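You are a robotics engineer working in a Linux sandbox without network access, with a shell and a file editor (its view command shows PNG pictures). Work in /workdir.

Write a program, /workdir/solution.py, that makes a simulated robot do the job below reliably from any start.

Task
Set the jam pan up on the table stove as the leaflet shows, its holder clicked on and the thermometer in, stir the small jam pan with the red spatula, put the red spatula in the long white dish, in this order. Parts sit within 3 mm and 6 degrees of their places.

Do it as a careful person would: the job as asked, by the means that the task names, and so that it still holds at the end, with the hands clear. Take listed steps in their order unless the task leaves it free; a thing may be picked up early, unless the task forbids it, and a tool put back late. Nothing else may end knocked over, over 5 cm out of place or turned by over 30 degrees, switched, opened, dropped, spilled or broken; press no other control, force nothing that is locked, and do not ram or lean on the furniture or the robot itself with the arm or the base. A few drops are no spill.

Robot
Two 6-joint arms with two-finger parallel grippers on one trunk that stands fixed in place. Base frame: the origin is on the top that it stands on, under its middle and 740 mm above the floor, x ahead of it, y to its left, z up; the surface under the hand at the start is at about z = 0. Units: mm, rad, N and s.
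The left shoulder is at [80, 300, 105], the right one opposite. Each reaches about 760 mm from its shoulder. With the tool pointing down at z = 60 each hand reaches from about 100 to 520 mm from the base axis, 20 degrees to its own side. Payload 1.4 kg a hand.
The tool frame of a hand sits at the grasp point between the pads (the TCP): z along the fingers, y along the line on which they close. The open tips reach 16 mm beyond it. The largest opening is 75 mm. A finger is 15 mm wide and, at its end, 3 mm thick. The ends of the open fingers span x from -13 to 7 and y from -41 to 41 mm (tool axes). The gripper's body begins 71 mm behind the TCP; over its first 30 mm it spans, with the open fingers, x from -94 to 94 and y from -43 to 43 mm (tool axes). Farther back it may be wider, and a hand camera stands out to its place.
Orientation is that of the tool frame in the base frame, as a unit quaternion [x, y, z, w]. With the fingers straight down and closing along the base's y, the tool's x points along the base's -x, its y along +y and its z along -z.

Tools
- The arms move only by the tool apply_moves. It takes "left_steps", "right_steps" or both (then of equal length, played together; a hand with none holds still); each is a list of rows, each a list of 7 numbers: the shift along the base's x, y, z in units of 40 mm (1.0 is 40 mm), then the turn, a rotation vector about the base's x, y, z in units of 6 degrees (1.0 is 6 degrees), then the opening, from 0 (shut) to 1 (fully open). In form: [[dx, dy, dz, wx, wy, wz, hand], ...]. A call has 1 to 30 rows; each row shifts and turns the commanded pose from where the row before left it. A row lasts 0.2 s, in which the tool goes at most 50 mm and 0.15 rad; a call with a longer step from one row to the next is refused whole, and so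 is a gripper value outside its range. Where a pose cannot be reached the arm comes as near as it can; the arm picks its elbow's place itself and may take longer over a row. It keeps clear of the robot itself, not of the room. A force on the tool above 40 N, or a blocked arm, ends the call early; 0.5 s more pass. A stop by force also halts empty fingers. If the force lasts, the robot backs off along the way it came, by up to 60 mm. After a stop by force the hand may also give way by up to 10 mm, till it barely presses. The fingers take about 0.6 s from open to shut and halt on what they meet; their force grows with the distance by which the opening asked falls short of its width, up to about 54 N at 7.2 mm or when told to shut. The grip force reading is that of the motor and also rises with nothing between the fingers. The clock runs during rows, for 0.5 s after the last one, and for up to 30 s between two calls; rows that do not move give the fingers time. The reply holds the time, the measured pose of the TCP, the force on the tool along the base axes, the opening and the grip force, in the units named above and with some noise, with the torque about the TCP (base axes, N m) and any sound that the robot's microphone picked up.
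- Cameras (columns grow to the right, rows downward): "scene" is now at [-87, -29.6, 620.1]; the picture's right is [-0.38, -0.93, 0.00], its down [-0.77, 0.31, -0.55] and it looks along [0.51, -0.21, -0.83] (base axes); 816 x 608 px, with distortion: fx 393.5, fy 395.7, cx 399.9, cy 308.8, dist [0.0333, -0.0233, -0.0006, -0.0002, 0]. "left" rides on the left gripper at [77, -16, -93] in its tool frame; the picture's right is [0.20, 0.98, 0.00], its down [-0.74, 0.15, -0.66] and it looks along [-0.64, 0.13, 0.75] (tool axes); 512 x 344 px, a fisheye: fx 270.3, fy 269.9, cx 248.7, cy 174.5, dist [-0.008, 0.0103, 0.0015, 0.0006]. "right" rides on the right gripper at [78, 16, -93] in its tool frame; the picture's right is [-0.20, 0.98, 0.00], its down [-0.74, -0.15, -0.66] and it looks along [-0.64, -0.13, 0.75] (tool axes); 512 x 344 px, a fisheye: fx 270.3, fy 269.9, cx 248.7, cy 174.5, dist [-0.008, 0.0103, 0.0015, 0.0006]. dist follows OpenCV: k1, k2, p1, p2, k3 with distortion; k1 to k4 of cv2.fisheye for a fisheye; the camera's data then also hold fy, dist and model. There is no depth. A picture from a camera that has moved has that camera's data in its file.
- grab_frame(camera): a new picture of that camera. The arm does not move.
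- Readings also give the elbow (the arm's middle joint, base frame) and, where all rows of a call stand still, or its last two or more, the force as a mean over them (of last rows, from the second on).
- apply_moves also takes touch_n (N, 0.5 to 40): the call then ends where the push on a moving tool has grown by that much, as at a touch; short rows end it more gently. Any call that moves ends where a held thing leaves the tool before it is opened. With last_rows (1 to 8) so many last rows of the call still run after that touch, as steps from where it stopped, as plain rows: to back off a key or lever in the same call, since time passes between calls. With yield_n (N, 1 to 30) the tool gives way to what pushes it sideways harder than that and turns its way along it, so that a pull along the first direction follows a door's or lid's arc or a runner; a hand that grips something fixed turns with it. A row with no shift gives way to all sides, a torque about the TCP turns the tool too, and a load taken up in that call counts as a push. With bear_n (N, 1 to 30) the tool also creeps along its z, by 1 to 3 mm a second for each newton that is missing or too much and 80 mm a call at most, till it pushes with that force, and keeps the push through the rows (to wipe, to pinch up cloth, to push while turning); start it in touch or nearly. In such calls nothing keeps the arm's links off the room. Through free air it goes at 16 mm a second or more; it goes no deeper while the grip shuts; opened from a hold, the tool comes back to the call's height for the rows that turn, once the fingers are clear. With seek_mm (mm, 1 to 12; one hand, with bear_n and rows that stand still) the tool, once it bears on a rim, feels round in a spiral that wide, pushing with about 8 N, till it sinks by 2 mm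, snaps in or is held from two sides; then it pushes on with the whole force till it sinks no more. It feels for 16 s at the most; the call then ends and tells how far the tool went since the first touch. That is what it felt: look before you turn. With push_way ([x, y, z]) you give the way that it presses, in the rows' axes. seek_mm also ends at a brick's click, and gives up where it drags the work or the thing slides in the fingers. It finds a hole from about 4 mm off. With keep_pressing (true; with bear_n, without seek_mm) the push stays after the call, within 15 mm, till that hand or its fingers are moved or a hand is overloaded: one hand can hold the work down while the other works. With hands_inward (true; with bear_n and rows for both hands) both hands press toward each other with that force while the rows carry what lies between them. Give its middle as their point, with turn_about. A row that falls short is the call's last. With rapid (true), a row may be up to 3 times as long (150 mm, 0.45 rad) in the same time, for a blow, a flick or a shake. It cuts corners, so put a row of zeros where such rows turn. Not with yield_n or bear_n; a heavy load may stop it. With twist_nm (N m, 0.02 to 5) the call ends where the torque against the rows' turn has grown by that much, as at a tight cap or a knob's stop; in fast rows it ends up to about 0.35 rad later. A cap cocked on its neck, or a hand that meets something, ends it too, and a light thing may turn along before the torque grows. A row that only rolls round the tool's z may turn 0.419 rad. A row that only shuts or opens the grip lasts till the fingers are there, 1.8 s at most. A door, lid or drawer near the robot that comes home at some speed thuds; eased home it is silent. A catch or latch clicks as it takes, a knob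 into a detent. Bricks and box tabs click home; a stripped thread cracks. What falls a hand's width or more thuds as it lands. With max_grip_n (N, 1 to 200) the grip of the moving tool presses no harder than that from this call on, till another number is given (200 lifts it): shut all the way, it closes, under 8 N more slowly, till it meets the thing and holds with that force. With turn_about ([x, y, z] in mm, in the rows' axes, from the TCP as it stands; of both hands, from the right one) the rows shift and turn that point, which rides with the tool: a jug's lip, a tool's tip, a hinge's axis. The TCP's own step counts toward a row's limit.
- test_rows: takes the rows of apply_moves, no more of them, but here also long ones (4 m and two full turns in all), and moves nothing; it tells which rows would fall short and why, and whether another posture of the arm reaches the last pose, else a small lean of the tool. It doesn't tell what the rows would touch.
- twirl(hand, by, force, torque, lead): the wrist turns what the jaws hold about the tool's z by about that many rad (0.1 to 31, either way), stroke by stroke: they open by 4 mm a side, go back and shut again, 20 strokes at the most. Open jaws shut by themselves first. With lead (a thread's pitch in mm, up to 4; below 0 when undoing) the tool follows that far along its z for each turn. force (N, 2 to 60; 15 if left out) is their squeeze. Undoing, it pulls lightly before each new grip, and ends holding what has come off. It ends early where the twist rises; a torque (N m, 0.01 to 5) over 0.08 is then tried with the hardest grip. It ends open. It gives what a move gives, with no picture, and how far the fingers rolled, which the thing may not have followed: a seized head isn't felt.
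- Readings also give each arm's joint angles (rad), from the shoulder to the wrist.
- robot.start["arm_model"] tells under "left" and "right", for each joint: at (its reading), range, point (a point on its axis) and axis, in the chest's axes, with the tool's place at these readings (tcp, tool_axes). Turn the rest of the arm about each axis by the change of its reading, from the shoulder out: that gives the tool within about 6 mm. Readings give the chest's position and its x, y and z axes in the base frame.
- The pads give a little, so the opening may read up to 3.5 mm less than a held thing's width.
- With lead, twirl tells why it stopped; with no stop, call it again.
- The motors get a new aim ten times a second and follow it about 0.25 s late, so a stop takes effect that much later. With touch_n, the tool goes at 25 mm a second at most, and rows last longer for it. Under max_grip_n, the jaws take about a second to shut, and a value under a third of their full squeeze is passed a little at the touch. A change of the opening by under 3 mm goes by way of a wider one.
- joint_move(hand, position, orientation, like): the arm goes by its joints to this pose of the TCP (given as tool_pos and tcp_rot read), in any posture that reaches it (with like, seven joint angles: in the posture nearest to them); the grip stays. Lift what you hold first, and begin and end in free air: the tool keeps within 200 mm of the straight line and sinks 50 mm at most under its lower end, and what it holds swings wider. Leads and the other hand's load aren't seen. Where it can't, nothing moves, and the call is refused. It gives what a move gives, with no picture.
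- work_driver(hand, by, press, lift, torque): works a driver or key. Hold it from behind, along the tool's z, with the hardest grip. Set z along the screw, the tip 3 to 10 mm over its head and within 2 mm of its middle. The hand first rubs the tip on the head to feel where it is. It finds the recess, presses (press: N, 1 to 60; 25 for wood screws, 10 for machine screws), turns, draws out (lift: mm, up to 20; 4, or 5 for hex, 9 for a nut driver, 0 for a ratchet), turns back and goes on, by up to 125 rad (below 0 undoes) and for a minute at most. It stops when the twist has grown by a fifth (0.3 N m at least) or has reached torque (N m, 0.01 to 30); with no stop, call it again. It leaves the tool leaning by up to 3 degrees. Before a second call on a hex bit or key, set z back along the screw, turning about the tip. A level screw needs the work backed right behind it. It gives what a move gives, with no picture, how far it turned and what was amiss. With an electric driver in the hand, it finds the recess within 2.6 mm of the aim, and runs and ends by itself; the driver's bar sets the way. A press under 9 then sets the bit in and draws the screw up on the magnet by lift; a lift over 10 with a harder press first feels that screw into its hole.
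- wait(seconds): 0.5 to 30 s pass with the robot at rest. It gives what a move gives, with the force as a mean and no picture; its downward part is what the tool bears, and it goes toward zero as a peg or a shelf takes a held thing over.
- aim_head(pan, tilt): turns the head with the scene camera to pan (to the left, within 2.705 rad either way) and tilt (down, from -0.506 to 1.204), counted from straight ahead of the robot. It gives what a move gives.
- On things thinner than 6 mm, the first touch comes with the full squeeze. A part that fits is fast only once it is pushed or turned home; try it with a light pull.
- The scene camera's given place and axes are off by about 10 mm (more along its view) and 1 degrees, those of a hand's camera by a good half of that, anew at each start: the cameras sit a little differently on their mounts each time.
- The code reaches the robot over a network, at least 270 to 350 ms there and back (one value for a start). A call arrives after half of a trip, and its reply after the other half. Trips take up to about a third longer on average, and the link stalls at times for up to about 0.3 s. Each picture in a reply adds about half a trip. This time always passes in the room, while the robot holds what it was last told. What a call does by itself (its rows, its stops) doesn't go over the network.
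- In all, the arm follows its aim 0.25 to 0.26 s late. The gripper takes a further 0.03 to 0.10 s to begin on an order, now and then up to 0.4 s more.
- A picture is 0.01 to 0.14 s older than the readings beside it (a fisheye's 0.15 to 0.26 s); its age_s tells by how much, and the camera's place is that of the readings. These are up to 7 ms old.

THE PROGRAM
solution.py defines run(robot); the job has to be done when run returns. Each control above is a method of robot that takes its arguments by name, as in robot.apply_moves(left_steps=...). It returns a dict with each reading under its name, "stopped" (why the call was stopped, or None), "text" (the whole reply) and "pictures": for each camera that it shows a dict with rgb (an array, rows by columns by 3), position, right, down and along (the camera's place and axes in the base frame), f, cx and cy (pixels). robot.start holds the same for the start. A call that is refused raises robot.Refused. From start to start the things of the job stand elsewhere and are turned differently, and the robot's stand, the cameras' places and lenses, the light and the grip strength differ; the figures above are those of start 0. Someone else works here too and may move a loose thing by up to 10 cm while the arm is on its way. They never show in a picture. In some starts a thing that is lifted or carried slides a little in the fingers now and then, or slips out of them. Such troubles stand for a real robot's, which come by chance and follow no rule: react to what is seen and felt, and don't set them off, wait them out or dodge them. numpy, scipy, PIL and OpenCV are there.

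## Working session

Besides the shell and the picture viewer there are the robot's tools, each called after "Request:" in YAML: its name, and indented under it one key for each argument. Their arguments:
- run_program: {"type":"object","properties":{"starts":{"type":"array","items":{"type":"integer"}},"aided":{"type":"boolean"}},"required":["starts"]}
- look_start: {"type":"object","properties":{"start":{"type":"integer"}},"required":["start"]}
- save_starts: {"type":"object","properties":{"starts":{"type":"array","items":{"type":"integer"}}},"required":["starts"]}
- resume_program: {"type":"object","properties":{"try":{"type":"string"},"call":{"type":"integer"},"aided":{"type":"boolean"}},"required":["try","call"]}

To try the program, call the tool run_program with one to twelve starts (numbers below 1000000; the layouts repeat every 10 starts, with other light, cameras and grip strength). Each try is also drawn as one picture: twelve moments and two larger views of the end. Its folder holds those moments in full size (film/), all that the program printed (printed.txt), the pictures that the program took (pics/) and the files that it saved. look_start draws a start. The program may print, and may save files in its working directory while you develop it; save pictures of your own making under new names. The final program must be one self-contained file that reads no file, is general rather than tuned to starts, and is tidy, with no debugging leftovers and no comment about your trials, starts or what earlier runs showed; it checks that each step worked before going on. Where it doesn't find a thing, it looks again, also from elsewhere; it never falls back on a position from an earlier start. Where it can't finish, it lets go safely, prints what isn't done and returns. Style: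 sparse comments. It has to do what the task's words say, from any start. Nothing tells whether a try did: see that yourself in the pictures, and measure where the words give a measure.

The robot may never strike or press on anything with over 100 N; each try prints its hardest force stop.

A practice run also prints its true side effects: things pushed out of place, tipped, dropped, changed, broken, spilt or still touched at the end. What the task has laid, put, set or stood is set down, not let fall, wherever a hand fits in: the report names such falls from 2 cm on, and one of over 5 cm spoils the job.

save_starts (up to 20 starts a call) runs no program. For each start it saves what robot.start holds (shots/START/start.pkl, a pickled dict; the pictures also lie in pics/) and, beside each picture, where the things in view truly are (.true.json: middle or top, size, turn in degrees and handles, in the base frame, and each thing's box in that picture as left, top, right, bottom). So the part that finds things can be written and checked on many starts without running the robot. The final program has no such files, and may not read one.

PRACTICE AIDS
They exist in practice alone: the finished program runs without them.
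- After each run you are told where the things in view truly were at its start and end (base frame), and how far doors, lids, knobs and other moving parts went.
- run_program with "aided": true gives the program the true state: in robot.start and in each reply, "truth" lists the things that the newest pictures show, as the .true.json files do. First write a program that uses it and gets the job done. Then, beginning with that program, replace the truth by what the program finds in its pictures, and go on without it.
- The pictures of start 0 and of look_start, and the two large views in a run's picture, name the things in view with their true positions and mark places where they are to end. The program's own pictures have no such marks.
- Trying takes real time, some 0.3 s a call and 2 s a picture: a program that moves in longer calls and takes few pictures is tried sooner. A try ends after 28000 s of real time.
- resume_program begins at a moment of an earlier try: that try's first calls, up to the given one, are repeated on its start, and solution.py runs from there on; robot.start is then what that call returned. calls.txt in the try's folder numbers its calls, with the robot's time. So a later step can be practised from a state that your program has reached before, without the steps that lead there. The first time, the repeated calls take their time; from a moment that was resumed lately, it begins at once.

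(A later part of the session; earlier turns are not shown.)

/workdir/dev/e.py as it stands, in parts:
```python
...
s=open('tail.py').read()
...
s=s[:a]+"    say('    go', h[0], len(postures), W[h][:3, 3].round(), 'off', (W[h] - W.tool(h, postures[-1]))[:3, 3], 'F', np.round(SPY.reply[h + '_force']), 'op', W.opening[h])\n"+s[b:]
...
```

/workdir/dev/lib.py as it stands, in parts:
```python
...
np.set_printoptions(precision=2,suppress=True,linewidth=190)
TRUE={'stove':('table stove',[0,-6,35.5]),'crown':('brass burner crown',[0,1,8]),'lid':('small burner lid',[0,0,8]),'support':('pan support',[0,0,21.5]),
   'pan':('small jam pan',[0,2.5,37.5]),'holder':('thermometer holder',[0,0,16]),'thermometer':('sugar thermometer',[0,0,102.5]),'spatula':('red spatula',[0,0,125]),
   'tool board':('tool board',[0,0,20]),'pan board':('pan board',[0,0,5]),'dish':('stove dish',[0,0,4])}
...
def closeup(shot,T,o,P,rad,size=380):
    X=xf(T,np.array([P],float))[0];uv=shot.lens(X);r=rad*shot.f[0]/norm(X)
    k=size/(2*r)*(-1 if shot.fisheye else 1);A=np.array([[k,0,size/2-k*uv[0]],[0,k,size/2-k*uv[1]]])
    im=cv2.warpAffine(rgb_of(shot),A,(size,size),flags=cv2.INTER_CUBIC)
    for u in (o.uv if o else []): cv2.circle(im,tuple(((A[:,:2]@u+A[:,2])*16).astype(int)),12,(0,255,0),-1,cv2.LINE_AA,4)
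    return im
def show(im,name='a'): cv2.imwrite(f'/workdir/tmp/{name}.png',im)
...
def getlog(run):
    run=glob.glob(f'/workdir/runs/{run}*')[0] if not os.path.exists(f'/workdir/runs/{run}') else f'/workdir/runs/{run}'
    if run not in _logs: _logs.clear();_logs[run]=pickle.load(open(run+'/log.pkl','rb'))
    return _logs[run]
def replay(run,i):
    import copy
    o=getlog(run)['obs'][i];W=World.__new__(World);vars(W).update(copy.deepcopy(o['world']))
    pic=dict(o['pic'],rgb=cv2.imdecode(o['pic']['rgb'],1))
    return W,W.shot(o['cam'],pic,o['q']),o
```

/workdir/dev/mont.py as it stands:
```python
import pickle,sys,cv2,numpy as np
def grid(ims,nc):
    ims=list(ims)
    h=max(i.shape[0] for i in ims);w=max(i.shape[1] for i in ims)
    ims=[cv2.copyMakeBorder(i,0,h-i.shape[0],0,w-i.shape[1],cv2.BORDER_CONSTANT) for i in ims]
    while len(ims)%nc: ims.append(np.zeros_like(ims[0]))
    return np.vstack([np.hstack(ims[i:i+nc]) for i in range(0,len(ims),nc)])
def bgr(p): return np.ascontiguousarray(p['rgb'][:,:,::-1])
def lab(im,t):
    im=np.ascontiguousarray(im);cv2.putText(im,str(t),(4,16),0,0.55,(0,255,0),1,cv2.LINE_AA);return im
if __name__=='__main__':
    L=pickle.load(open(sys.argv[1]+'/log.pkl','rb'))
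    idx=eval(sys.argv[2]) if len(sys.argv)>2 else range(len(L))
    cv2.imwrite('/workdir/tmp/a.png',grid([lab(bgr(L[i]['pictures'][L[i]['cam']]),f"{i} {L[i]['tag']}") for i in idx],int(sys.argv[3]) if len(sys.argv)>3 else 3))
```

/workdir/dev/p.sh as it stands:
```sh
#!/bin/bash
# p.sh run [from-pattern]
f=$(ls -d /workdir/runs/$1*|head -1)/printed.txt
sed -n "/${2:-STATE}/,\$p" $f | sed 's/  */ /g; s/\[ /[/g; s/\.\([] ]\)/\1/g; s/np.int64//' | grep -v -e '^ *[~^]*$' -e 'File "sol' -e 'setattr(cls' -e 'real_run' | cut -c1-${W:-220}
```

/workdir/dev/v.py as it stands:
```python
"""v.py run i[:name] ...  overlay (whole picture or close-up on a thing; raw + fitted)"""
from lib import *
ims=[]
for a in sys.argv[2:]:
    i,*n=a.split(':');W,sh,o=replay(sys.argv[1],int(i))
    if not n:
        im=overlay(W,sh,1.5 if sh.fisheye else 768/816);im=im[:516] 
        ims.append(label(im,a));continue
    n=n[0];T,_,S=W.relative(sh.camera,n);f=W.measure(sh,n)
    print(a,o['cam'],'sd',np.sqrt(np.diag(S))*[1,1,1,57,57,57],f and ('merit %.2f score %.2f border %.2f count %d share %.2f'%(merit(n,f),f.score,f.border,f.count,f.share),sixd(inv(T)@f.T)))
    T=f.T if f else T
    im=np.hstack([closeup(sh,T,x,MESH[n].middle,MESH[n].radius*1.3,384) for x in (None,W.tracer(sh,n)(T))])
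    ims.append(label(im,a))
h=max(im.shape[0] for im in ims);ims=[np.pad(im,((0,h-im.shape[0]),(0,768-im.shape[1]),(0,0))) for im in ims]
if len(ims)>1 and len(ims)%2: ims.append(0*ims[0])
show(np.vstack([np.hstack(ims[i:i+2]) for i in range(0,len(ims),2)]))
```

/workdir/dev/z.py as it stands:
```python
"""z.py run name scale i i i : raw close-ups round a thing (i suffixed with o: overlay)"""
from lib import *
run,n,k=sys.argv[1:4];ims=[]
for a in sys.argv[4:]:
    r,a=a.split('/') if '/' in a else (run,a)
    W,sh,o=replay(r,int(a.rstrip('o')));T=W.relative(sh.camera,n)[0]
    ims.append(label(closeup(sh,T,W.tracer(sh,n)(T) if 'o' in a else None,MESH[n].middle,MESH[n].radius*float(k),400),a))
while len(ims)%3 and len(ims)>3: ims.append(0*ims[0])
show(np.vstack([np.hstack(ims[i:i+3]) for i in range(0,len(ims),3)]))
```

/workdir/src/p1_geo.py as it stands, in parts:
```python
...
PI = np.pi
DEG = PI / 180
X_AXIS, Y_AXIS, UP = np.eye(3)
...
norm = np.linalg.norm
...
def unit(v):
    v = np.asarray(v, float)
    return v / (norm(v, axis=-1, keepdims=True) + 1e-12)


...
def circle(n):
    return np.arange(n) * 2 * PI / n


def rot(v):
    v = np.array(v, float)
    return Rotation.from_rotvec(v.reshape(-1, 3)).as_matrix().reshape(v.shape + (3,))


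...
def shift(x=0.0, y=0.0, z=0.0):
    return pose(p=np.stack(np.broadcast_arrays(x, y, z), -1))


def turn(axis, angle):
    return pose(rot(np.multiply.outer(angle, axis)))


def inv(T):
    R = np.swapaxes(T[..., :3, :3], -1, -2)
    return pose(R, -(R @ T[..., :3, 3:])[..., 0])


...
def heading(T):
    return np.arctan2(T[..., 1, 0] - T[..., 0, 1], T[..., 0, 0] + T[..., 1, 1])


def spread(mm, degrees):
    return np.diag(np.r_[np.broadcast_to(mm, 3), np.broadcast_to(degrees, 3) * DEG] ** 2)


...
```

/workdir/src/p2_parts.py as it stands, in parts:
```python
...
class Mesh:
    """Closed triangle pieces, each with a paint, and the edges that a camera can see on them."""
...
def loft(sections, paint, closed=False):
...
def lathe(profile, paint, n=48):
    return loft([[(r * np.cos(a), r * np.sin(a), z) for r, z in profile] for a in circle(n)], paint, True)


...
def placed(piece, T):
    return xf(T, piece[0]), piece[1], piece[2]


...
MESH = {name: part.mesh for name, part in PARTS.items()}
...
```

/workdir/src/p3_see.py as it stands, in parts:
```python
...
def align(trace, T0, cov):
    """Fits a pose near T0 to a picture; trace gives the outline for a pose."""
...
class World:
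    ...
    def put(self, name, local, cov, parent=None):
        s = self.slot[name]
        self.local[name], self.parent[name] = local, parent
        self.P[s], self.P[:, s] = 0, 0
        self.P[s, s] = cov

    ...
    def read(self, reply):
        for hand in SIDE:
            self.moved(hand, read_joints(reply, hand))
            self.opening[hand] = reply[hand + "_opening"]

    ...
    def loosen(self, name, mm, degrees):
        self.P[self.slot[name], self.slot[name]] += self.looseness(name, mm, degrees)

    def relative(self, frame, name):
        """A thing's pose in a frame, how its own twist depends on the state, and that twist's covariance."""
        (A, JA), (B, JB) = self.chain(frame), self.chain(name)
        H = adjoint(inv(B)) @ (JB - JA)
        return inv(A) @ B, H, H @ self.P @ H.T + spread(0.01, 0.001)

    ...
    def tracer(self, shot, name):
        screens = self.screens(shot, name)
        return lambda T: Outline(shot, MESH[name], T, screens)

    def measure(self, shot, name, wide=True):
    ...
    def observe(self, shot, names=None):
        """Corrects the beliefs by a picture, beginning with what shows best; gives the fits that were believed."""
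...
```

```bash
cd /workdir; cat > dev/s.sh <<'E'
#!/bin/bash
# s.sh run-prefix : condensed logs
for d in /workdir/runs/$1*; do echo "== $(basename $d)"; grep -E "${2:-SEATED|TROUBLE|FOUND|TEXT|Error|Stopped|Done|END|line [0-9]}" $d/printed.txt | sed 's/  */ /g; s/\[ /[/g; s/\.\([] ]\)/\1/g; s/\.0\([],]\)/\1/g; s/np.int64//; s/SEATED //; s/^\([0-9]*\) [0-9]* /\1 /' | uniq | cut -c1-170; done
E
chmod +x dev/s.sh; dev/s.sh 016
```

```text
== 016_start0
38 crown True [0.4 0.7 -0.3] [-0 0.2 -0.3] TRUE [-0 -0.9] yaw -2 tilt 0 z [56, 72]
64 lid False [0.2 2.1 0.4] [-0.4 0.1 0 ] TRUE [0.1 2 ] yaw 126 tilt 0 z [66, 82]
72 lid True [0.1 1 -0.9] [-0.8 0.7 -0.1] TRUE [0.1 2 ] yaw 126 tilt 0 z [66, 82]
95 support True [-0.7 1.5 0.4] [0 0 -0.1] TRUE [0.1 1.1] yaw -180 tilt 0 z [56, 99]
150 pan True [-0.5 0 0.4] [-0.3 -0.2 0.7] TRUE [0.3 -0.4] yaw 1 tilt 0 z [92, 167]
212 TROUBLE the holder does not go down into its place
241 TEXT None heard: snap
245 holder True [-0.4 -1.3 1.4] [0.1 0.2 0.2] TRUE [0.3 -3.9] yaw 0 tilt 0 z [151, 183]
253 pan True [-0.1 1.4 -0.3] [-0.1 -0.3 1.4] TRUE [0.6 1.5] yaw 1 tilt 0 z [92, 167]
278 TROUBLE the fingers missed the thermometer
298 TROUBLE the fingers missed the thermometer
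316 TROUBLE the fingers missed the thermometer
337 TROUBLE the fingers missed the thermometer
353 TROUBLE the fingers missed the thermometer
Stopped because the fingers missed the thermometer Not done: seat the thermometer, stir the jam, put the spatula in the dish, check the end state.
378 END cpu 95
== 016_start1
45 crown True [0.5 -0.4 1.1] [0.4 0.3 0.1] TRUE [0.5 -0.7] yaw 0 tilt 0 z [56, 72]
72 TROUBLE the lid is not where it was
104 TROUBLE the lid does not go down into its place
116 lid True [0.6 1.6 1.5] [0.7 -0.3 -0.2] TRUE [0 1] yaw 44 tilt 0 z [66, 82]
136 support True [0.6 -0 -0.3] [-0.1 0.1 -0.4] TRUE [-0.5 0.1] yaw -90 tilt 0 z [56, 99]
175 pan True [-1.4 1.3 0.1] [0.2 0.6 0.1] TRUE [-3.4 1 ] yaw 0 tilt 0 z [92, 167]
230 TEXT None heard: snap
234 holder True [-0.8 0 -1 ] [0.5 0.3 -0.4] TRUE [-0.7 -4 ] yaw 0 tilt 0 z [151, 183]
242 pan False [-2.2 2.6 -0.4] [0 0.3 0 ] TRUE [-2.9 3.1] yaw 0 tilt 0 z [92, 167]
273 pan True [-0.9 1.6 0.8] [0.5 0.4 -0.3] TRUE [-2.7 2.2] yaw 0 tilt 0 z [92, 167]
312 thermometer True [-0.2 1 0 ] [-0.2 0.4 0.1] TRUE [0.3 1.3] yaw -180 tilt 0 z [96, 301]
Done: the stove is set up, the jam is stirred and the spatula lies in the dish.
351 END cpu 80
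== 016_start4
42 crown True [0.2 -0.3 -0.8] [-0 0 0.2] TRUE [0.6 -0.9] yaw -4 tilt 0 z [56, 72]
62 lid False [-0.1 -2.1 2.2] [0 -0.2 0.3] TRUE [1 0.8] yaw -75 tilt 0 z [66, 82]
70 lid True [0.6 -0.4 -0.3] [0.3 0.1 0.4] TRUE [1 0.8] yaw -75 tilt 0 z [66, 82]
91 support True [-0.7 1.1 -1.1] [0.4 -0.2 0.1] TRUE [1.1 2 ] yaw 0 tilt 0 z [56, 99]
130 pan True [0.8 -0.7 1.6] [-0.2 0 0 ] TRUE [1.9 2.4] yaw 0 tilt 0 z [92, 167]
155 TEXT None heard: snap
159 holder True [0.3 -0.2 -1.3] [0 0.3 -0.2] TRUE [-0.2 -4.2] yaw -1 tilt 0 z [151, 183]
167 pan True [0.6 -0.1 1 ] [-0.4 -0.3 0.5] TRUE [1.9 2.4] yaw 1 tilt 0 z [92, 167]
217 thermometer True [-0.1 -0.9 0.6] [0.6 -0.3 -2.4] TRUE [0.4 0 ] yaw -3 tilt 0 z [96, 301]
Done: the stove is set up, the jam is stirred and the spatula lies in the dish.
260 END cpu 87
```

```bash
cd /workdir; dev/p.sh 016_start1 '^15[0-9] .*PLAN pan..finish' | sed -n '1,/SEATED/p' | grep -v ' go r' | cut -d' ' -f1,3- | tail -22;  dev/p.sh 016_start1 '^234 .*SEATED' | sed -n '2,/SEATED pan/p'| cut -d' ' -f1,3-; dev/p.sh 016_start1 'STATE pan' | grep -c . 
```

```text
234 SEATED holder True [-0.8 0 -1 ] [0.5 0.3 -0.4] TRUE [-0.7 -4 ] yaw 0 tilt 0 z [151.0, 183.0]
235 go l 7 [273 118 232] off [-0.5 -0.6 1.2] F [2 -3 3] op 75.1
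236 see#98 scene pan 1.16/0.94 d2.1 stove 1.40/0.61 d0.1 suppo 0.79/0.36 d0.2
237 see#99 left pan 1.21/0.74 d1.0 stove 1.15/0.20 d1.2 suppo --
238 see#100 right pan -- stove -- suppo --
239 go l 17 [213 81 236] off [1.6 -0.2 0.2] F [-1 3 -4] op 75.1
240 see#101 scene pan 1.06/0.82 d0.3 stove 1.41/0.56 d0.2 suppo 0.84/0.36 d0.2
241 see#102 left pan 0.96/0.83 d1.3 stove 1.16/0.21 d1.9 suppo --
242 see#103 right pan -- stove -- suppo --
242 SEATED pan False [-2.2 2.6 -0.4] [0 0.3 0 ] TRUE [-2.9 3.1] yaw 0 tilt 0 z [92.0, 167.0]
264
```

```bash
cd /workdir; dev/p.sh 016_start1 'STATE pan' | sed -n '/finish/,/SEATED/p' | head -32 | cut -d' ' -f1,3-; cd dev; python v.py 016_start1 99 102 67 70
```

```text
145 PLAN pan ('finish', 'left', (0))
146 go l 17 [424 301 204] off [1.8 1.9 0.9] F [6 1 -1] op 4.6
147 go l 17 [326 88 178] off [-1.7 -0.4 -0.2] F [4 -2 -3] op 4.6
148 go r 10 [241 -106 234] off [-0.2 0.7 -0.5] F [-1 1 2] op 72.6
149 see#60 scene pan 1.18/0.91 d2.4 stove 1.43/0.58 d0.3 suppo 0.79/0.40 d0.7
150 see#61 left pan 1.07/0.49 d0.9 stove -- suppo --
151 see#62 right pan 0.97/0.73 d2.7 stove 1.31/0.43 d3.2 suppo --
152 go r 23 [289 -101 221] off [0.8 -0 0.5] F [-1 0 1] op 72.6
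153 see#63 scene pan 1.21/0.90 d0.2 stove 1.44/0.58 d0.1 suppo 0.90/0.41 d0.3
154 see#64 left pan 1.03/0.49 d0.2 stove -- suppo --
155 see#65 right pan 1.16/0.81 d1.4 stove 1.02/0.39 d2.3 suppo 0.74/0.37 d1.5
156 go l 2 [326 90 164] off [-0.9 0.8 0.5] F [4 -4 -4] op 4.6
157 go l 5 [326 90 162] off [-1 1.3 -1.2] F [-4 2 -10] op 4.6
158 go l 5 [326 88 163] off [-1 -0.8 -0.1] F [-3 3 -9] op 4.6
159 go l 5 [328 90 164] off [0.8 0.4 0.5] F [-4 1 -10] op 4.6
160 see#66 scene pan 1.19/0.90 d0.7 stove 1.39/0.60 d0.1 suppo 0.81/0.37 d0.3
161 see#67 left pan 1.02/0.49 d0.2 stove -- suppo --
162 see#68 right pan 1.12/0.87 d0.6 stove 1.03/0.41 d1.0 suppo 0.67/0.33 d0.6
163 go l 5 [327 89 163] off [0.1 0.4 -0.3] F [-4 4 -10] op 4.6
164 see#69 scene pan 1.19/0.90 d0.4 stove 1.40/0.60 d0.1 suppo 0.81/0.37 d0.3
165 see#70 left pan 1.01/0.50 d0.2 stove -- suppo --
166 see#71 right pan 1.14/0.88 d0.2 stove 0.99/0.41 d0.5 suppo 0.67/0.32 d0.3
166 steer 11 calls [-0.5 -0.2 -0.4 0.1 -0.1 0 ]
167 go l 3 [327 88 153] off [0.6 -0.7 3.4] F [4 -2 -2] op 4.6
168 see#72 scene pan 1.17/0.91 d0.7 stove 1.43/0.61 d0.1 suppo 0.79/0.36 d0.3
169 see#73 left pan 1.06/0.49 d0.6 stove -- suppo --
170 see#74 right pan 1.17/0.95 d0.3 stove 1.03/0.43 d0.3 suppo 0.62/0.31 d0.2
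171 grip left (24.6,) 24.6 0.0
172 go l 5 [314 95 208] off [1.3 -0.5 2.7] F [-1 -1 -3] op 24.6
173 see#75 scene pan 1.17/1.00 d0.5 stove 1.41/0.61 d0.1 suppo 0.82/0.36 d0.3
174 see#76 left pan 1.22/0.49 d1.6 stove -- suppo --
175 see#77 right pan 1.19/1.00 d0.8 stove 1.02/0.42 d0.3 suppo 0.60/0.31 d0.2
```

View /workdir/tmp/a.png

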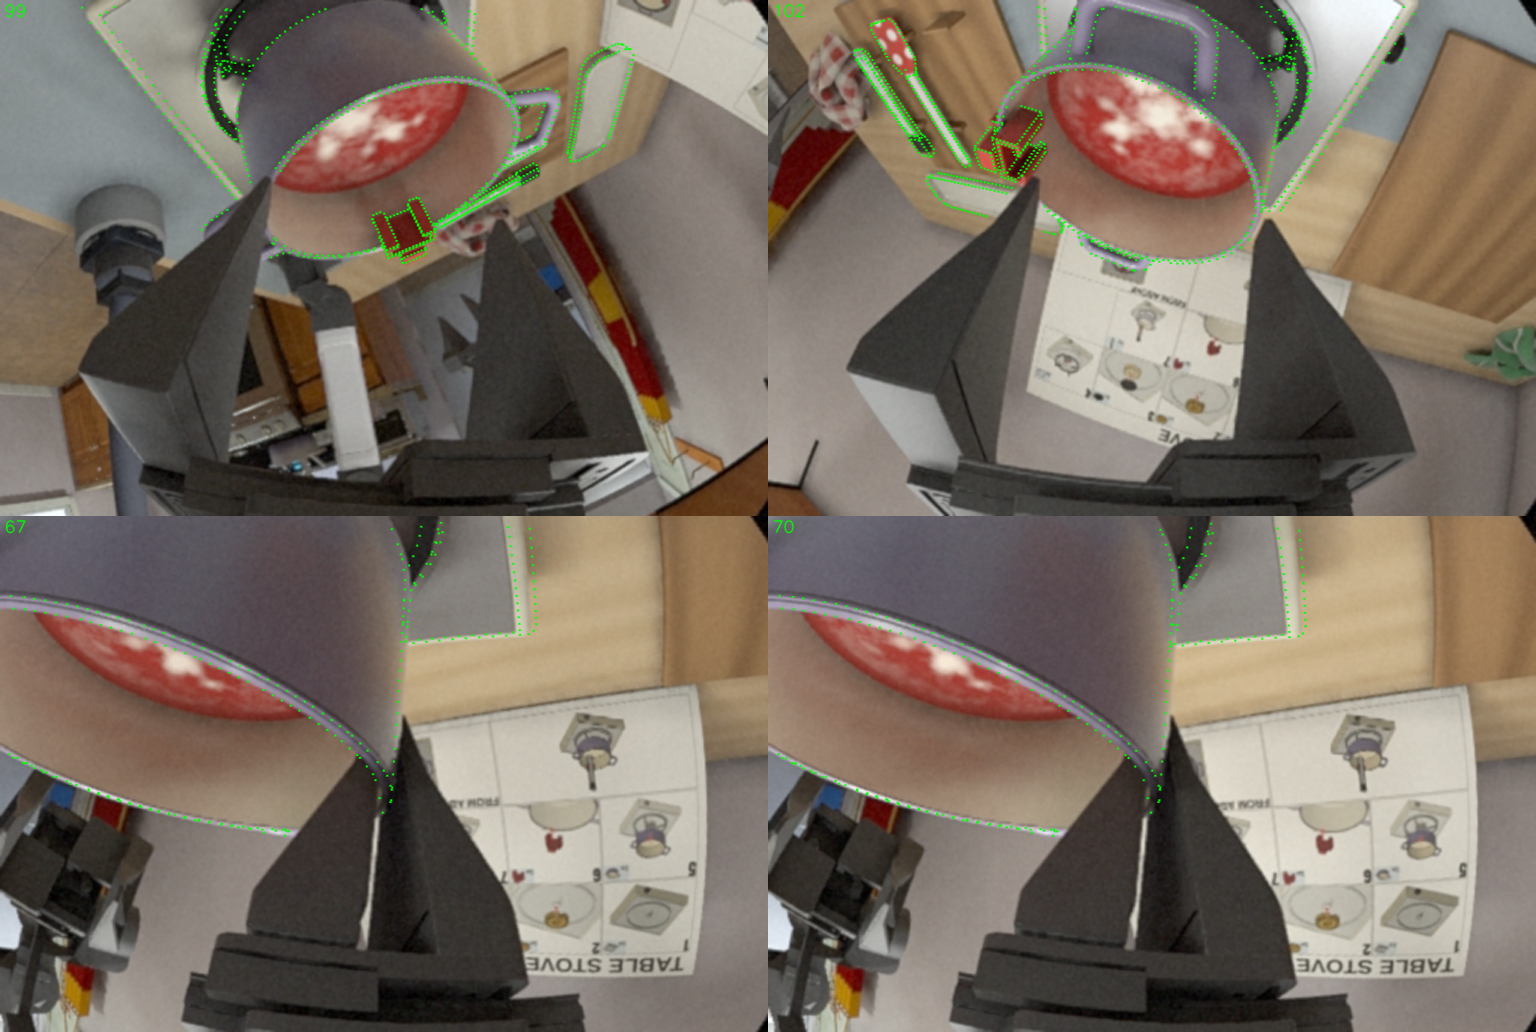

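```bash
cd /workdir/dev; cat > pb.py <<'E'
from lib import *
for run in sys.argv[1:]:
  L=getlog(run);print(run);last={}
  for i,o in enumerate(L['obs']):
    w=o['world']
    if w['parent'].get('pan')!='stove': continue
    W,sh,_=replay(run,i)
    eye=(inv(W['stove'])@sh.T)[:3,3]-[0,0,90]
    tr={t['name']:t for t in o['truth']};A,B=tr['small jam pan'],tr['table stove']
    true=(rot([0,0,-B['yaw']*DEG])@(np.array(A['centre'])-B['centre']))[:2]-[0,9.7]
    key=np.r_[eye,true*100]
    if norm(key-last.get(o['cam'],0))<30: continue
    last[o['cam']]=key
    W.put('pan',shift(*W.local['pan'][:2,3],91.5)@turn(UP,heading(W.local['pan'])),spread([3,3,.2],[.1,.1,2]),'stove')
    seen=W.observe(sh,['stove','support','pan'])
    if 'pan' not in seen or len(seen)<2: continue
    e=W.local['pan'][:2,3]-true;u=unit(eye[:2]);S=W.relative('stove','pan')[2][:2,:2];v=u[::-1]*[-1,1]
    print(' ',i,o['cam'][0],'az %4.0f el %2.0f r %3.0f'%(np.arctan2(u[1],u[0])/DEG,np.arcsin(unit(eye)[2])/DEG,norm(eye)),'true',true.round(1),'err',e.round(1),'toward %.1f(%.1f) side %.1f(%.1f)'%(e@u,(u@S@u)**.5,e@v,(v@S@v)**.5),*['%s%.2f'%(n[:2],f.share) for n,f in seen.items()])
E
python pb.py 016_start0 016_start1 016_start4; cd ..; dev/p.sh 016_start0 'STATE thermo' | grep -e PLAN -e grip | head -8;  dev/p.sh 016_start0 'STATE holder' | sed -n '/finish/,/SEATED/p' | grep -A2 steer | grep -v '^--' | cut -d' ' -f3-
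```

```text
016_start0
  69 s az   53 el 48 r 679 true [ 0.3 -1.6] err [-0.9  1.9] toward 1.0(0.7) side 1.9(0.5) pa0.93 st0.53 su0.40
  85 r az   86 el 49 r 250 true [ 0.3 -1.6] err [-0.3  3.1] toward 3.1(0.8) side 0.5(0.5) pa0.88 st0.17 su0.19
  94 r az   86 el 46 r 242 true [ 0.4 -0.7] err [-0.4  1.5] toward 1.5(0.8) side 0.5(0.5) pa0.83 st0.19 su0.27
  97 s az   53 el 48 r 679 true [ 0.4 -0.7] err [-1.4  0.6] toward -0.3(0.9) side 1.5(0.6) st0.53 pa0.75 su0.39
  102 r az   86 el 45 r 242 true [ 0.3 -1.6] err [-0.4  1.7] toward 1.6(0.8) side 0.5(0.5) pa0.83 st0.19 su0.29
  107 r az   87 el 42 r 227 true [ 0.4 -0.7] err [-0.5  2.5] toward 2.5(0.8) side 0.6(0.5) pa0.83 st0.21 su0.28
  108 r az   87 el 46 r 267 true [0.6 0.3] err [-0.2  2.1] toward 2.1(0.8) side 0.3(0.5) pa0.83 st0.20 su0.27
  109 s az   53 el 48 r 680 true [0.6 0.3] err [-0.9  0.7] toward 0.0(0.8) side 1.2(0.7) pa0.61 st0.48 su0.32
  111 r az   69 el 49 r 275 true [0.6 0.3] err [-0.1  2.8] toward 2.6(0.7) side 1.1(0.6) pa0.86 st0.25
  114 r az   62 el 62 r 285 true [0.6 0.3] err [0.1 1.9] toward 1.7(0.7) side 0.9(0.5) pa0.75 st0.21 su0.26
016_start1
  75 s az   18 el 56 r 631 true [-3.4 -0.2] err [2.1 1.5] toward 2.5(0.6) side 0.7(0.5) pa0.99 st0.62 su0.36
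  77 r az  106 el 54 r 315 true [-3.4 -0.2] err [2.2 1.7] toward 1.1(0.6) side -2.5(0.5) pa1.00 st0.42 su0.31
  98 s az   18 el 56 r 631 true [-2.9  1.9] err [1.  1.1] toward 1.3(0.5) side 0.7(0.5) pa0.94 st0.61 su0.36
  99 l az  -81 el 44 r 270 true [-2.9  1.9] err [ 0.8 -0.1] toward 0.2(1.1) side 0.8(0.6) pa0.73 st0.20
  102 l az  -11 el 48 r 273 true [-2.9  1.9] err [2.2 0.1] toward 2.2(1.0) side 0.6(0.7) pa0.83 st0.21
  120 s az   18 el 56 r 631 true [-2.7  1. ] err [1.5 0.2] toward 1.5(0.6) side -0.2(0.6) st0.55 pa0.85 su0.35
  122 r az   40 el 73 r 356 true [-2.7  1. ] err [1.8 0.7] toward 1.8(0.6) side -0.6(0.5) pa0.82 st0.41 su0.19
  149 l az  -21 el 47 r 299 true [-2.7  1. ] err [ 2.1 -0.7] toward 2.2(0.8) side 0.1(0.7) pa0.66 st0.35 su0.20
016_start4
  61 s az -128 el 45 r 753 true [1.9 1.2] err [-0.2  0.1] toward 0.1(1.0) side -0.2(0.8) st0.55 pa0.70 su0.39
  62 l az  176 el 27 r 321 true [1.9 1.2] err [ 0.3 -1.6] toward -0.4(1.1) side 1.6(0.7) st0.50 pa1.00 su0.42
  64 r az  -66 el  7 r 401 true [1.9 1.2] err [-2.5 -2.9] toward 1.6(2.7) side -3.4(1.2) su0.43 st0.53 pa0.27
  75 r az  -93 el 48 r 275 true [1.9 1.2] err [-1.  -1.3] toward 1.3(0.9) side -1.0(0.5) pa0.83 st0.21 su0.20
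  78 r az -156 el 69 r 285 true [1.9 1.2] err [-1.6 -0.9] toward 1.8(0.7) side 0.2(0.6) pa0.76 su0.21 st0.28
  89 r az -102 el 60 r 262 true [1.9 1.2] err [-3. -2.] toward 2.6(0.7) side -2.5(0.6) pa0.62 st0.27 su0.38
253 434 PLAN thermometer ('take', 'right', (12))
264 457 grip right (0, 25) 27.5 21.4
266 459 PLAN thermometer ('pass', 'right', (212))
276 481 grip left (0, 25) 11.6 21.9
277 482 grip left ((48),) 47.6 0.1
280 484 PLAN thermometer ('pass', 'right', (212))
296 520 grip left (0, 25) 11.6 21.2
297 521 grip left ((48),) 47.6 0.0
steer 5 calls [-0.8 0.3 0.1 0.1 -0.1 -0.1]
go r 5 [253 -269 199] off [-2.8 -0.9 16.3] F [-3 -2 16] op 35.3
see#87 right holde 0.59/0.94 d0.2 pan 0.89/0.82 d1.8 stove 1.27/0.19 d1.8 suppo 0.82/0.25 d1.6
steer 4 calls [0.3 0.3 -0.5 0.2 -0.4 -0.2]
go r 5 [254 -269 199] off [-2.1 -0.6 16.7] F [-3 -1 16] op 35.3
see#90 right holde 0.72/0.94 d0.1 pan 0.97/0.82 d1.7 stove 1.34/0.19 d1.7 suppo 0.86/0.25 d1.5
steer 8 calls [0.5 -0.4 -0 -0.1 0 -0.3]
go r 5 [256 -268 199] off [-1.5 0.2 16.6] F [-3 1 16] op 35.3
see#93 right holde 0.71/0.98 d0.3 pan 0.97/0.84 d1.8 stove 1.29/0.19 d1.9 suppo 0.86/0.24 d1.7
steer 3 calls [0.1 -0.3 0.3 -0.1 -0.1 -0.1]
go r 5 [252 -267 199] off [-2.7 0.2 16.5] F [-2 2 16] op 35.3
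see#95 right holde 0.68/0.95 d0.1 pan 0.91/0.82 d2.1 stove 1.31/0.20 d2.0 suppo 0.85/0.25 d1.9
steer 5 calls [0.8 0.3 0.4 0.1 -0.4 -0 ]
go r 5 [255 -268 199] off [-1.4 -0.8 16.6] F [-2 -2 15] op 35.3
see#101 right holde 0.62/0.97 d0.2 pan 0.97/0.84 d2.3 stove 1.32/0.19 d2.3 suppo 0.80/0.24 d2.1
steer 5 calls [-0.3 -0.6 -0.4 -0 -0.2 0.5]
go r 5 [253 -266 199] off [-2.1 0.4 16.7] F [-2 1 16] op 35.3
see#104 right holde 0.66/0.95 d0.1 pan 0.94/0.81 d1.9 stove 1.31/0.19 d2.0 suppo 0.81/0.25 d1.8
steer 8 calls [0.1 0.7 -0.2 -0 -0.2 -0.4]
go r 5 [258 -267 187] off [0.8 0.7 4.7] F [0 0 4] op 35.3
see#107 right holde 0.75/0.90 d0.1 pan 0.95/0.83 d0.8 stove 1.39/0.21 d1.1 suppo 0.86/0.29 d0.9
```

```bash
cd /workdir/dev; cat > c.py <<'E'
from lib import *
ims=[]
for r,i in (('011_start1',71),('016_start4',62)):
  W,sh,o=replay(r,i);T=W.measure(sh,'pan').T
  ol=W.tracer(sh,'pan')(T);e=unit(inv(T)[:2,3]);v=e[::-1]*[-1,1]
  ims.append(np.hstack([closeup(sh,T,x,p,rad,380) for p,rad,x in ((np.r_[v*77,70],25,ol),(np.r_[-v*77,70],25,ol),(np.r_[v*75,0],25,ol),(np.r_[0,0,20],130,None))]))
show(np.vstack(ims))
E
python c.py
```

```text
(no output)
```

View /workdir/tmp/a.png

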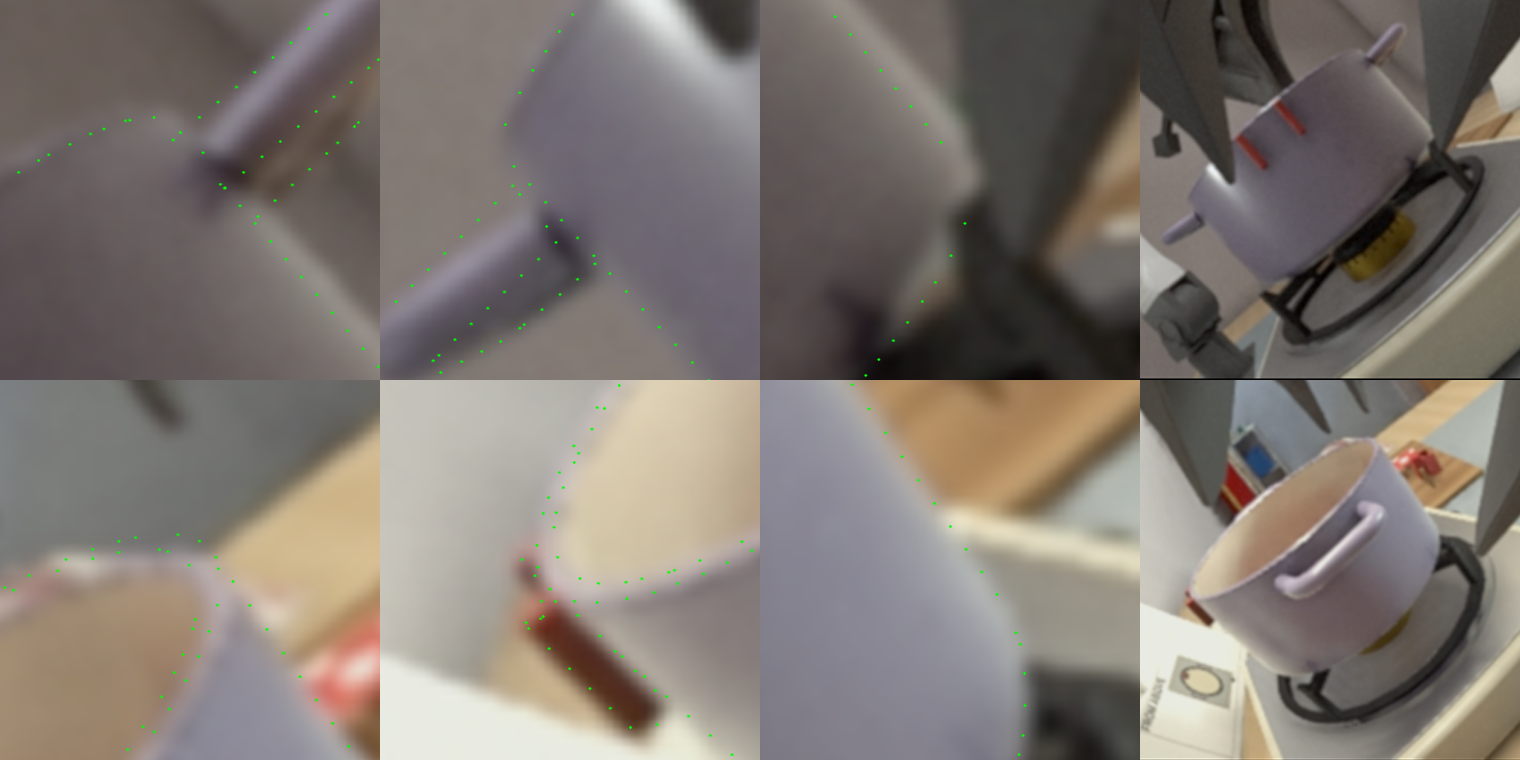

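```bash
cd /workdir/dev; cat > c.py <<'E'
from lib import *
import copy
V=[]
for r,ii in (('011_start1',(52,71)),('016_start0',(69,85,111,114)),('016_start1',(62,67,75,77,99,102,122,149)),('016_start4',(61,62,75,78,89))):
  for i in ii:
    W,sh,o=replay(r,i);W.observe(sh,['stove','support']);W.loosen('pan',1,1);V.append((W,sh,W.relative(sh.camera,'pan'),W.tracer(sh,'pan')))
def mesh(R,Z,m,ro,ri,rb,c,hz,hr,hx,hy):
    path = np.array([(72, -29.1+hy), (99.9+hx, -23.6+hy), (104.1+hx, -21.4+hy), (105.9+hx, -17.6+hy)])
    path = np.r_[path, path[::-1] * [1, -1]]
    ways = unit(np.diff(path, axis=0))
    ways = unit(np.r_[ways[:1], ways[1:] + ways[:-1], ways[-1:]])
    handle = loft([[(x + hr * np.cos(a) * v, y - hr * np.cos(a) * u, hz + hr * np.sin(a)) for a in circle(10)]
                   for (x, y), (u, v) in zip(path, ways)], "purple")
    wall = [(0, 0), *((rb-c+c*np.sin(a),c-c*np.cos(a)) for a in np.linspace(0,PI/2,4)), (R+ro, Z), (R-ri, Z), (rb-3, 10), (66, 4), (0, 4)]
    bead=lathe([(R+m*np.cos(a),Z+m*np.sin(a)) for a in circle(8)],"purple")
    rib = lathe([(0, 53), (2.8, 54), (2.8, 73.5), (0, 74.5)], "red", 10)
    return Mesh(lathe(wall, "purple"),bead, handle, placed(handle, turn(UP, PI)), *(placed(rib, shift(x, 79.3)) for x in (-13, 13)))
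def ev(x):
  if x is not None: MESH['pan']=mesh(*x)
  out=[]
  for W,sh,(T,_,S),tr in V:
    fs=[align(tr,T,2*S+spread(1,.5)) for _ in range(2)];out.append(np.mean([f.score if f else 0 for f in fs]))
  return np.mean(out)
print(ev(None))
x=np.array([76.4,73.5,1.7,1.2,1.2,75.6,7,67.7,4.2,0,0]);st=np.array([.6,.8,.3,.3,.3,.6,2,.8,.4,.8,.8]);best=ev(x);print(best)
for it in range(4):
  for k in range(len(x)):
    for s in (1,-1):
      y=x.copy();y[k]+=s*st[k]
      if max(y[3:5])>y[2]*.95: continue
      e=ev(y)
      if e>best+.0015: x,best=y,e;break
  print(x,best,flush=True);st*=.85;best=ev(x)
E
time python c.py
```

```text
0.5294479771555153
0.46695049088090895
[76.4 74.3  1.4  1.2  1.2 76.2  5.  67.7  4.2  0.   0. ] 0.5167238112975722
[76.4  74.98  1.4   1.2   1.2  76.2   5.   67.7   4.2   0.    0.  ] 0.5169754973308592
[75.97 74.98  1.4   1.2   1.2  76.2   5.   67.12  4.2   0.    0.  ] 0.5208334966266782
[75.97 74.98  1.4   1.2   1.2  76.2   6.23 67.12  4.2   0.    0.  ] 0.5225346345436426
real	2m15.525s
user	2m9.650s
sys	0m0.265s
```

```bash
cd /workdir/dev; python - <<'E'
s=open('c.py').read()
m=s[s.index('def mesh'):s.index('def ev')]
open('pb2.py','w').write('''from lib import *
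import copy
'''+m+'''
V=[]
for run in ('011_start1','011_start4','016_start0','016_start1','016_start4'):
  L=getlog(run);last={}
  for i,o in enumerate(L['obs'][:100 if run=='011_start4' else 999]):
    w=o['world']
    if w['parent'].get('pan')!='stove': continue
    W,sh,_=replay(run,i)
    eye=(inv(W['stove'])@sh.T)[:3,3]-[0,0,90]
    tr={t['name']:t for t in o['truth']};A,B=tr['small jam pan'],tr['table stove']
    true=(rot([0,0,-B['yaw']*DEG])@(np.array(A['centre'])-B['centre']))[:2]-[0,9.7]
    if norm(eye-last.get(o['cam'],0))<40 or A['tilt']: continue
    last[o['cam']]=eye
    W.put('pan',shift(*W.local['pan'][:2,3],91.5)@turn(UP,heading(W.local['pan'])),spread([3,3,.2],[.1,.1,2]),'stove')
    seen=copy.deepcopy(W).observe(copy.copy(sh),['stove','support','pan'])
    if 'pan' in seen and len(seen)>1 and seen['pan'].share>.5: V.append((W,sh,true,unit(eye[:2]),o['cam']=='scene'))
def ev(x,names=('stove','support','pan')):
  if x is not None: MESH['pan']=mesh(*x)
  R=[]
  for W,sh,true,u,sc in V:
    W=copy.deepcopy(W);W.observe(copy.copy(sh),names);e=W.local['pan'][:2,3]-true;R.append((e@u,e@(u[::-1]*[-1,1]),*e,sc))
  R=np.array(R);print(x,names[1],*[(len(r),r.mean(0),r.std(0)) for r in (R[R[:,4]==0,:4],R[R[:,4]==1,:2])],flush=True)
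ev(None);ev(None,('stove','pan'))
for Z in (73.5,74.5): ev([76.2,Z,1.5,1.2,1.2,76,6,67.3,4.2,0,0])
''')
E
time python pb2.py
```

```text
None support (20, array([ 0.83, -0.18,  0.72,  0.36]), array([1.96, 1.91, 1.85, 2.03])) (4, array([1.23, 0.81]), array([0.86, 0.72]))
None pan (20, array([ 0.92, -0.24,  0.76,  0.38]), array([1.89, 1.94, 1.85, 2.02])) (4, array([1.33, 0.78]), array([0.88, 0.72]))
[76.2, 73.5, 1.5, 1.2, 1.2, 76, 6, 67.3, 4.2, 0, 0] support (20, array([ 0.21, -0.18,  0.49,  0.47]), array([1.94, 1.8 , 1.72, 1.9 ])) (4, array([0.43, 0.87]), array([0.83, 0.78]))
[76.2, 74.5, 1.5, 1.2, 1.2, 76, 6, 67.3, 4.2, 0, 0] support (20, array([ 0.76, -0.18,  0.52,  0.42]), array([1.74, 1.74, 1.56, 1.95])) (4, array([0.88, 0.82]), array([0.83, 0.77]))
real	0m41.212s
user	0m38.634s
sys	0m0.315s
```

```bash
cd /workdir/dev; sed -i '/^ev(None)/d; /^for Z in/d' pb2.py; cat >> pb2.py <<'E'
MESH['pan']=mesh(76.2,73.5,1.5,1.2,1.2,76,6,67.3,4.2,0,0)
for W0,sh,true,u,sc in V:
    out=[]
    for free in (0,1):
      W=copy.deepcopy(W0);s=copy.copy(sh)
      if free: k=W.slot[s.camera];W.P[k,k]+=spread(3,.7)
      seen=W.observe(s,('stove','support','pan'));out.append((W.local['pan'][:2,3]-true).round(1))
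    print('S' if sc else ' ',u.round(1),true.round(1),*out,*['%s%.2f'%(n[:2],f.share) for n,f in seen.items()])
E
python pb2.py
```

```text
  [-0.  1.] [-2.2 -5.1] [3.4 6.2] [1.9 4.7] st0.51 pa0.89
  [0.1 1. ] [-2.2 -1. ] [ 1.3 -1.6] [ 2.8 -3.2] pa0.82 st0.24 su0.23
S [1.  0.3] [-2.2 -1. ] [0.3 0.9] [-0.3 -0.3] st0.64 pa0.92 su0.49
  [-0.2 -1. ] [-2.2 -1. ] [ 1.9 -0.2] [2.  0.9] st0.43 pa0.65 su0.39
  [-0.7  0.7] [-2.2 -1. ] [2.7 0.4] [2.6 0.2] st0.60 pa0.70 su0.53
  [-0.5 -0.9] [-2.2 -1. ] [1.4 2.6] [0.5 2. ] pa0.73 st0.44
  [ 0.5 -0.9] [1.6 0.2] [-2.2 -0.5] [-2.8 -0.8] pa0.86
  [-0.9  0.5] [1.6 0.2] [-1.7 -3. ] [-2.6 -0.6] su0.62 st0.48 pa0.69
S [0.6 0.8] [ 0.3 -1.6] [-1.6  1.2] [-1.4  1.6] st0.45 pa0.92 su0.46
  [ 1. -0.] [ 0.3 -1.6] [-0.8  1.4] [-0.4  1.8] st0.50 pa0.94 su0.38
  [0.1 1. ] [ 0.3 -1.6] [-0.4  2.1] [-1.   2.1] pa0.86
  [0.4 0.9] [0.6 0.3] [-0.6  1.8] [-0.2  1.5] pa0.86 st0.21
  [0.5 0.9] [0.6 0.3] [-0.2  1.2] [-1.2  1.3] pa0.81
S [1.  0.3] [-3.4 -0.2] [1.3 1.4] [1.3 1.2] st0.55 pa0.99 su0.40
  [-0.3  1. ] [-3.4 -0.2] [2.5 0.3] [1.6 0.9] pa1.00 st0.44 su0.31
  [ 0.2 -1. ] [-2.9  1.9] [0.8 1.4] [1.1 0.7] pa0.76
  [ 1.  -0.2] [-2.9  1.9] [1.1 0.3] [ 1.  -0.1] pa0.84 st0.20
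  [0.8 0.6] [-2.7  1. ] [1.4 0.3] [0.8 0.3] pa0.81 st0.44
  [ 0.9 -0.4] [-2.7  1. ] [ 0.9 -0.4] [ 1.2 -1.1] pa0.69 st0.31
S [-0.6 -0.8] [1.9 1.2] [0.2 0.5] [-0.7 -1.2] st0.51 su0.37 pa0.71
  [-1.   0.1] [1.9 1.2] [ 2.2 -1.7] [-0.1 -2.2] st0.33 pa1.00 su0.37
  [-0.1 -1. ] [1.9 1.2] [-1.  -0.2] [-0.8 -1.7] pa0.80 st0.21
  [-0.9 -0.4] [1.9 1.2] [-1.2 -0.7] [-2.2 -1.3] pa0.76 st0.26
  [-0.2 -1. ] [1.9 1.2] [-2.8 -0.9] [-2.7 -1.2] pa0.64 st0.23 su0.38
```

```bash
cd /workdir/dev; python - <<'E'
s=open('pb2.py').read();s=s[:s.index('for W0,sh,true')]
s+='''for W0,sh,true,u,sc in V[8:]:
    out=[]
    for d in ((0,0),(3,0),(-3,0),(0,3),(0,-3)):
      W=copy.deepcopy(W0);s=copy.copy(sh);W.local['pan'][:2,3]=true+d
      k=W.slot[s.camera];W.P[k,k]+=spread(3,.7)
      seen=W.observe(s,('stove','support','pan'));out.append((W.local['pan'][:2,3]-true).round(1))
    print('S' if sc else ' ',true.round(1),*out,*['%s%.2f'%(n[:2],f.share) for n,f in seen.items()])
'''
open('pb2.py','w').write(s)
E
python pb2.py; python v.py 016_start1 77 122
```

```text
S [ 0.3 -1.6] [-1.5  1.4] [-1.2  1.5] [-1.7  1.4] [-1.4  1.8] [-1.5  1. ] st0.46 pa0.92 su0.46
  [ 0.3 -1.6] [-0.3  1. ] [0.9 2.4] [-0.7  0.9] [-0.5  1.6] [0.  0.1] st0.52 pa0.94 su0.38
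  [ 0.3 -1.6] [-0.6  1.1] [1.3 1.1] [-2.5  1.1] [-0.6  3. ] [-0.6 -0.8] pa0.86
  [0.6 0.3] [-0.1  1.4] [0.1 1.5] [-0.4  1.6] [-0.1  2. ] [-0.2  1. ] pa0.88 st0.20
  [0.6 0.3] [-0.7  1. ] [0.5 1.2] [-2.6  1. ] [0.3 1.3] [-0.3  0.7] pa0.82 su0.26
S [-3.4 -0.2] [0.9 1.1] [1.4 1.1] [0.6 1.1] [1.1 1.3] [1.2 0.9] st0.55 pa0.99 su0.40
  [-3.4 -0.2] [1.6 0.4] [1.9 0.2] [1.4 0.8] [1.4 1.3] [ 1.7 -0. ] pa1.00 st0.36 su0.31
  [-2.9  1.9] [0.6 0.2] [ 0.9 -0.3] [-1.3  0.3] [0.7 2.3] [ 0.5 -1.2] pa0.78 st0.20
  [-2.9  1.9] [ 0.9 -0.2] [ 1.3 -0.1] [-1.4  0.4] [0.6 2.3] [ 0.8 -0.3] pa0.85 st0.25
  [-2.7  1. ] [0.8 0.2] [0.9 0.2] [0.5 0.2] [0.8 0.5] [ 0.7 -0.2] pa0.81 st0.35
  [-2.7  1. ] [ 1.3 -1.1] [ 1.6 -1. ] [-0.  -0.8] [ 0.4 -0.4] [ 1.3 -1.2] st0.35 pa0.69
S [1.9 1.2] [-0.4 -0.8] [0.5 0.1] [-0.8 -1.1] [-0.2 -0.4] [-0.3 -1. ] st0.52 su0.37 pa0.70
  [1.9 1.2] [ 0.4 -2.1] [ 1.2 -2.2] [-0.4 -2. ] [ 0.3 -1.8] [ 0.5 -2.4] st0.33 pa1.00 su0.37
  [1.9 1.2] [-1.1 -1.2] [-1.1 -1. ] [-1.9  0.2] [-1.  -0.2] [-0.9 -1.9] pa0.82 st0.21
  [1.9 1.2] [-1.2 -0.4] [-0.6 -0.2] [-2.6 -1.5] [-1.   0.2] [-2.4 -1.9] pa0.76 st0.26
  [1.9 1.2] [-2.4 -0.8] [-2.1 -0.6] [-2.8 -1.2] [-2.3 -0.5] [-2.7 -1.5] pa0.66 st0.24 su0.37
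```

View /workdir/tmp/a.png

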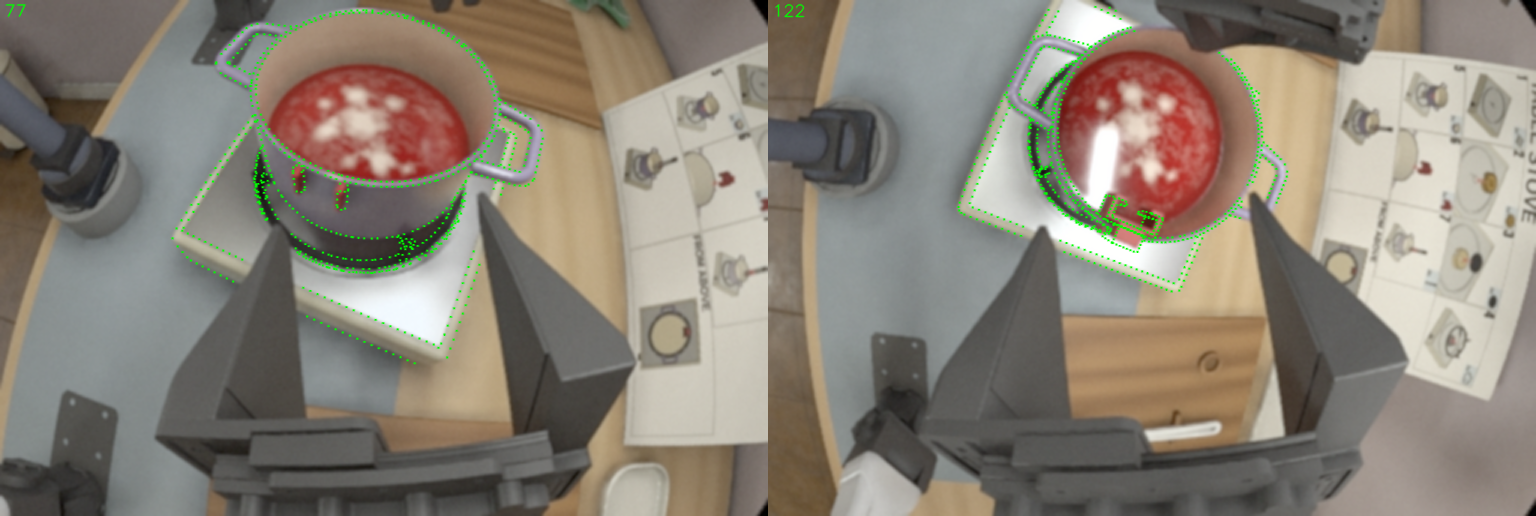

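```bash
cd /workdir; dev/p.sh 016_start1 'STATE lid' | sed -n '/grip/,/SEATED/p' | cut -d' ' -f3- | grep -v 'steer' | sed 's/suppo.*//; s/ op .*//' | head -36; cd dev; python z.py 016_start1 lid 1.8 30o 31o 33o 36o 38o 40o
```

```text
grip right (0, 25) 52.4 26.1
go r 5 [434 -217 62] off [-1.2 -0.1 -0.9] F [-0 0 -3]
see#21 right lid 1.11/0.76 d0.6
PLAN lid ('finish', 'right', (15))
go r 10 [270 29 116] off [-1.5 0.9 0.8] F [-2 -4 -3]
see#22 right lid 1.21/0.74 d0.5 crown 1.31/0.84 d1.8 stove 1.31/0.47 d2.2 
go r 2 [270 27 95] off [-1 -0.8 -3.3] F [1 -0 1]
go r 5 [269 27 96] off [-1.1 -1 -2.4] F [-4 -4 -2]
go r 5 [269 27 98] off [-1.2 -1 -1 ] F [-3 -4 -3]
go r 5 [269 26 98] off [-1.2 -1.1 -0.7] F [-3 -4 -2]
see#23 right lid 0.62/0.74 d0.0 crown 1.04/0.40 d0.7 stove 1.26/0.49 d1.3 
go r 5 [270 27 98] off [-1 -0.8 -0.7] F [-4 -3 -3]
go r 5 [270 26 97] off [-0.6 -1.6 -1.5] F [-3 -4 -3]
go r 5 [270 27 98] off [-1 -0.8 -0.5] F [-3 -5 -3]
go r 5 [270 27 99] off [-0.7 -0.3 0.2] F [-4 -4 -3]
see#24 right lid 0.69/0.72 d0.0 crown 0.87/0.56 d0.7 stove 1.18/0.51 d0.9 
go r 3 [271 28 90] off [0.5 0 4.6] F [0 1 4]
see#25 right lid -- crown 0.83/0.42 d0.2 stove 1.18/0.52 d0.4 
see#26 scene lid -- crown -- stove 1.11/0.62 d0.6 
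see#27 left lid -- crown 0.72/0.49 d1.6 stove 0.91/0.74 d2.0 
TROUBLE the lid is not where it was
see#28 right lid 0.87/0.76 d10.4
see#29 scene lid --
PLAN lid ('finish', 'right', (15))
go r 2 [278 37 112] off [1.2 1 1.1] F [-2 -4 -3]
see#30 right lid 1.10/0.74 d3.6 crown 1.20/0.65 d1.6 stove 1.32/0.45 d1.8 
go r 4 [276 34 98] off [0.3 0.8 1.9] F [3 5 -1]
go r 5 [273 31 93] off [-1.7 -2.1 -2.5] F [-4 -4 -3]
go r 5 [275 32 96] off [-0.2 -1.2 -0.1] F [-2 -5 -2]
go r 5 [274 33 95] off [-0.8 0.2 -0.5] F [-3 -4 -3]
see#31 right lid 0.51/0.72 d0.6 crown 0.90/0.60 d0.3 stove 1.04/0.43 d0.8 
go r 3 [277 37 93] off [1.9 3.8 9.9] F [1 0 7]
see#32 right lid 0.50/0.75 d0.4 crown 0.75/0.67 d0.5 stove 1.30/0.39 d0.9 
go r 1 [275 33 98] off [0.2 1.6 1.2] F [-0 0 -3]
go r 5 [276 31 96] off [0.7 -0.5 -0.8] F [-4 -4 -2]
see#33 right lid 0.55/0.73 d0.8 crown 0.83/0.54 d0.9 stove 1.26/0.44 d1.3 
```

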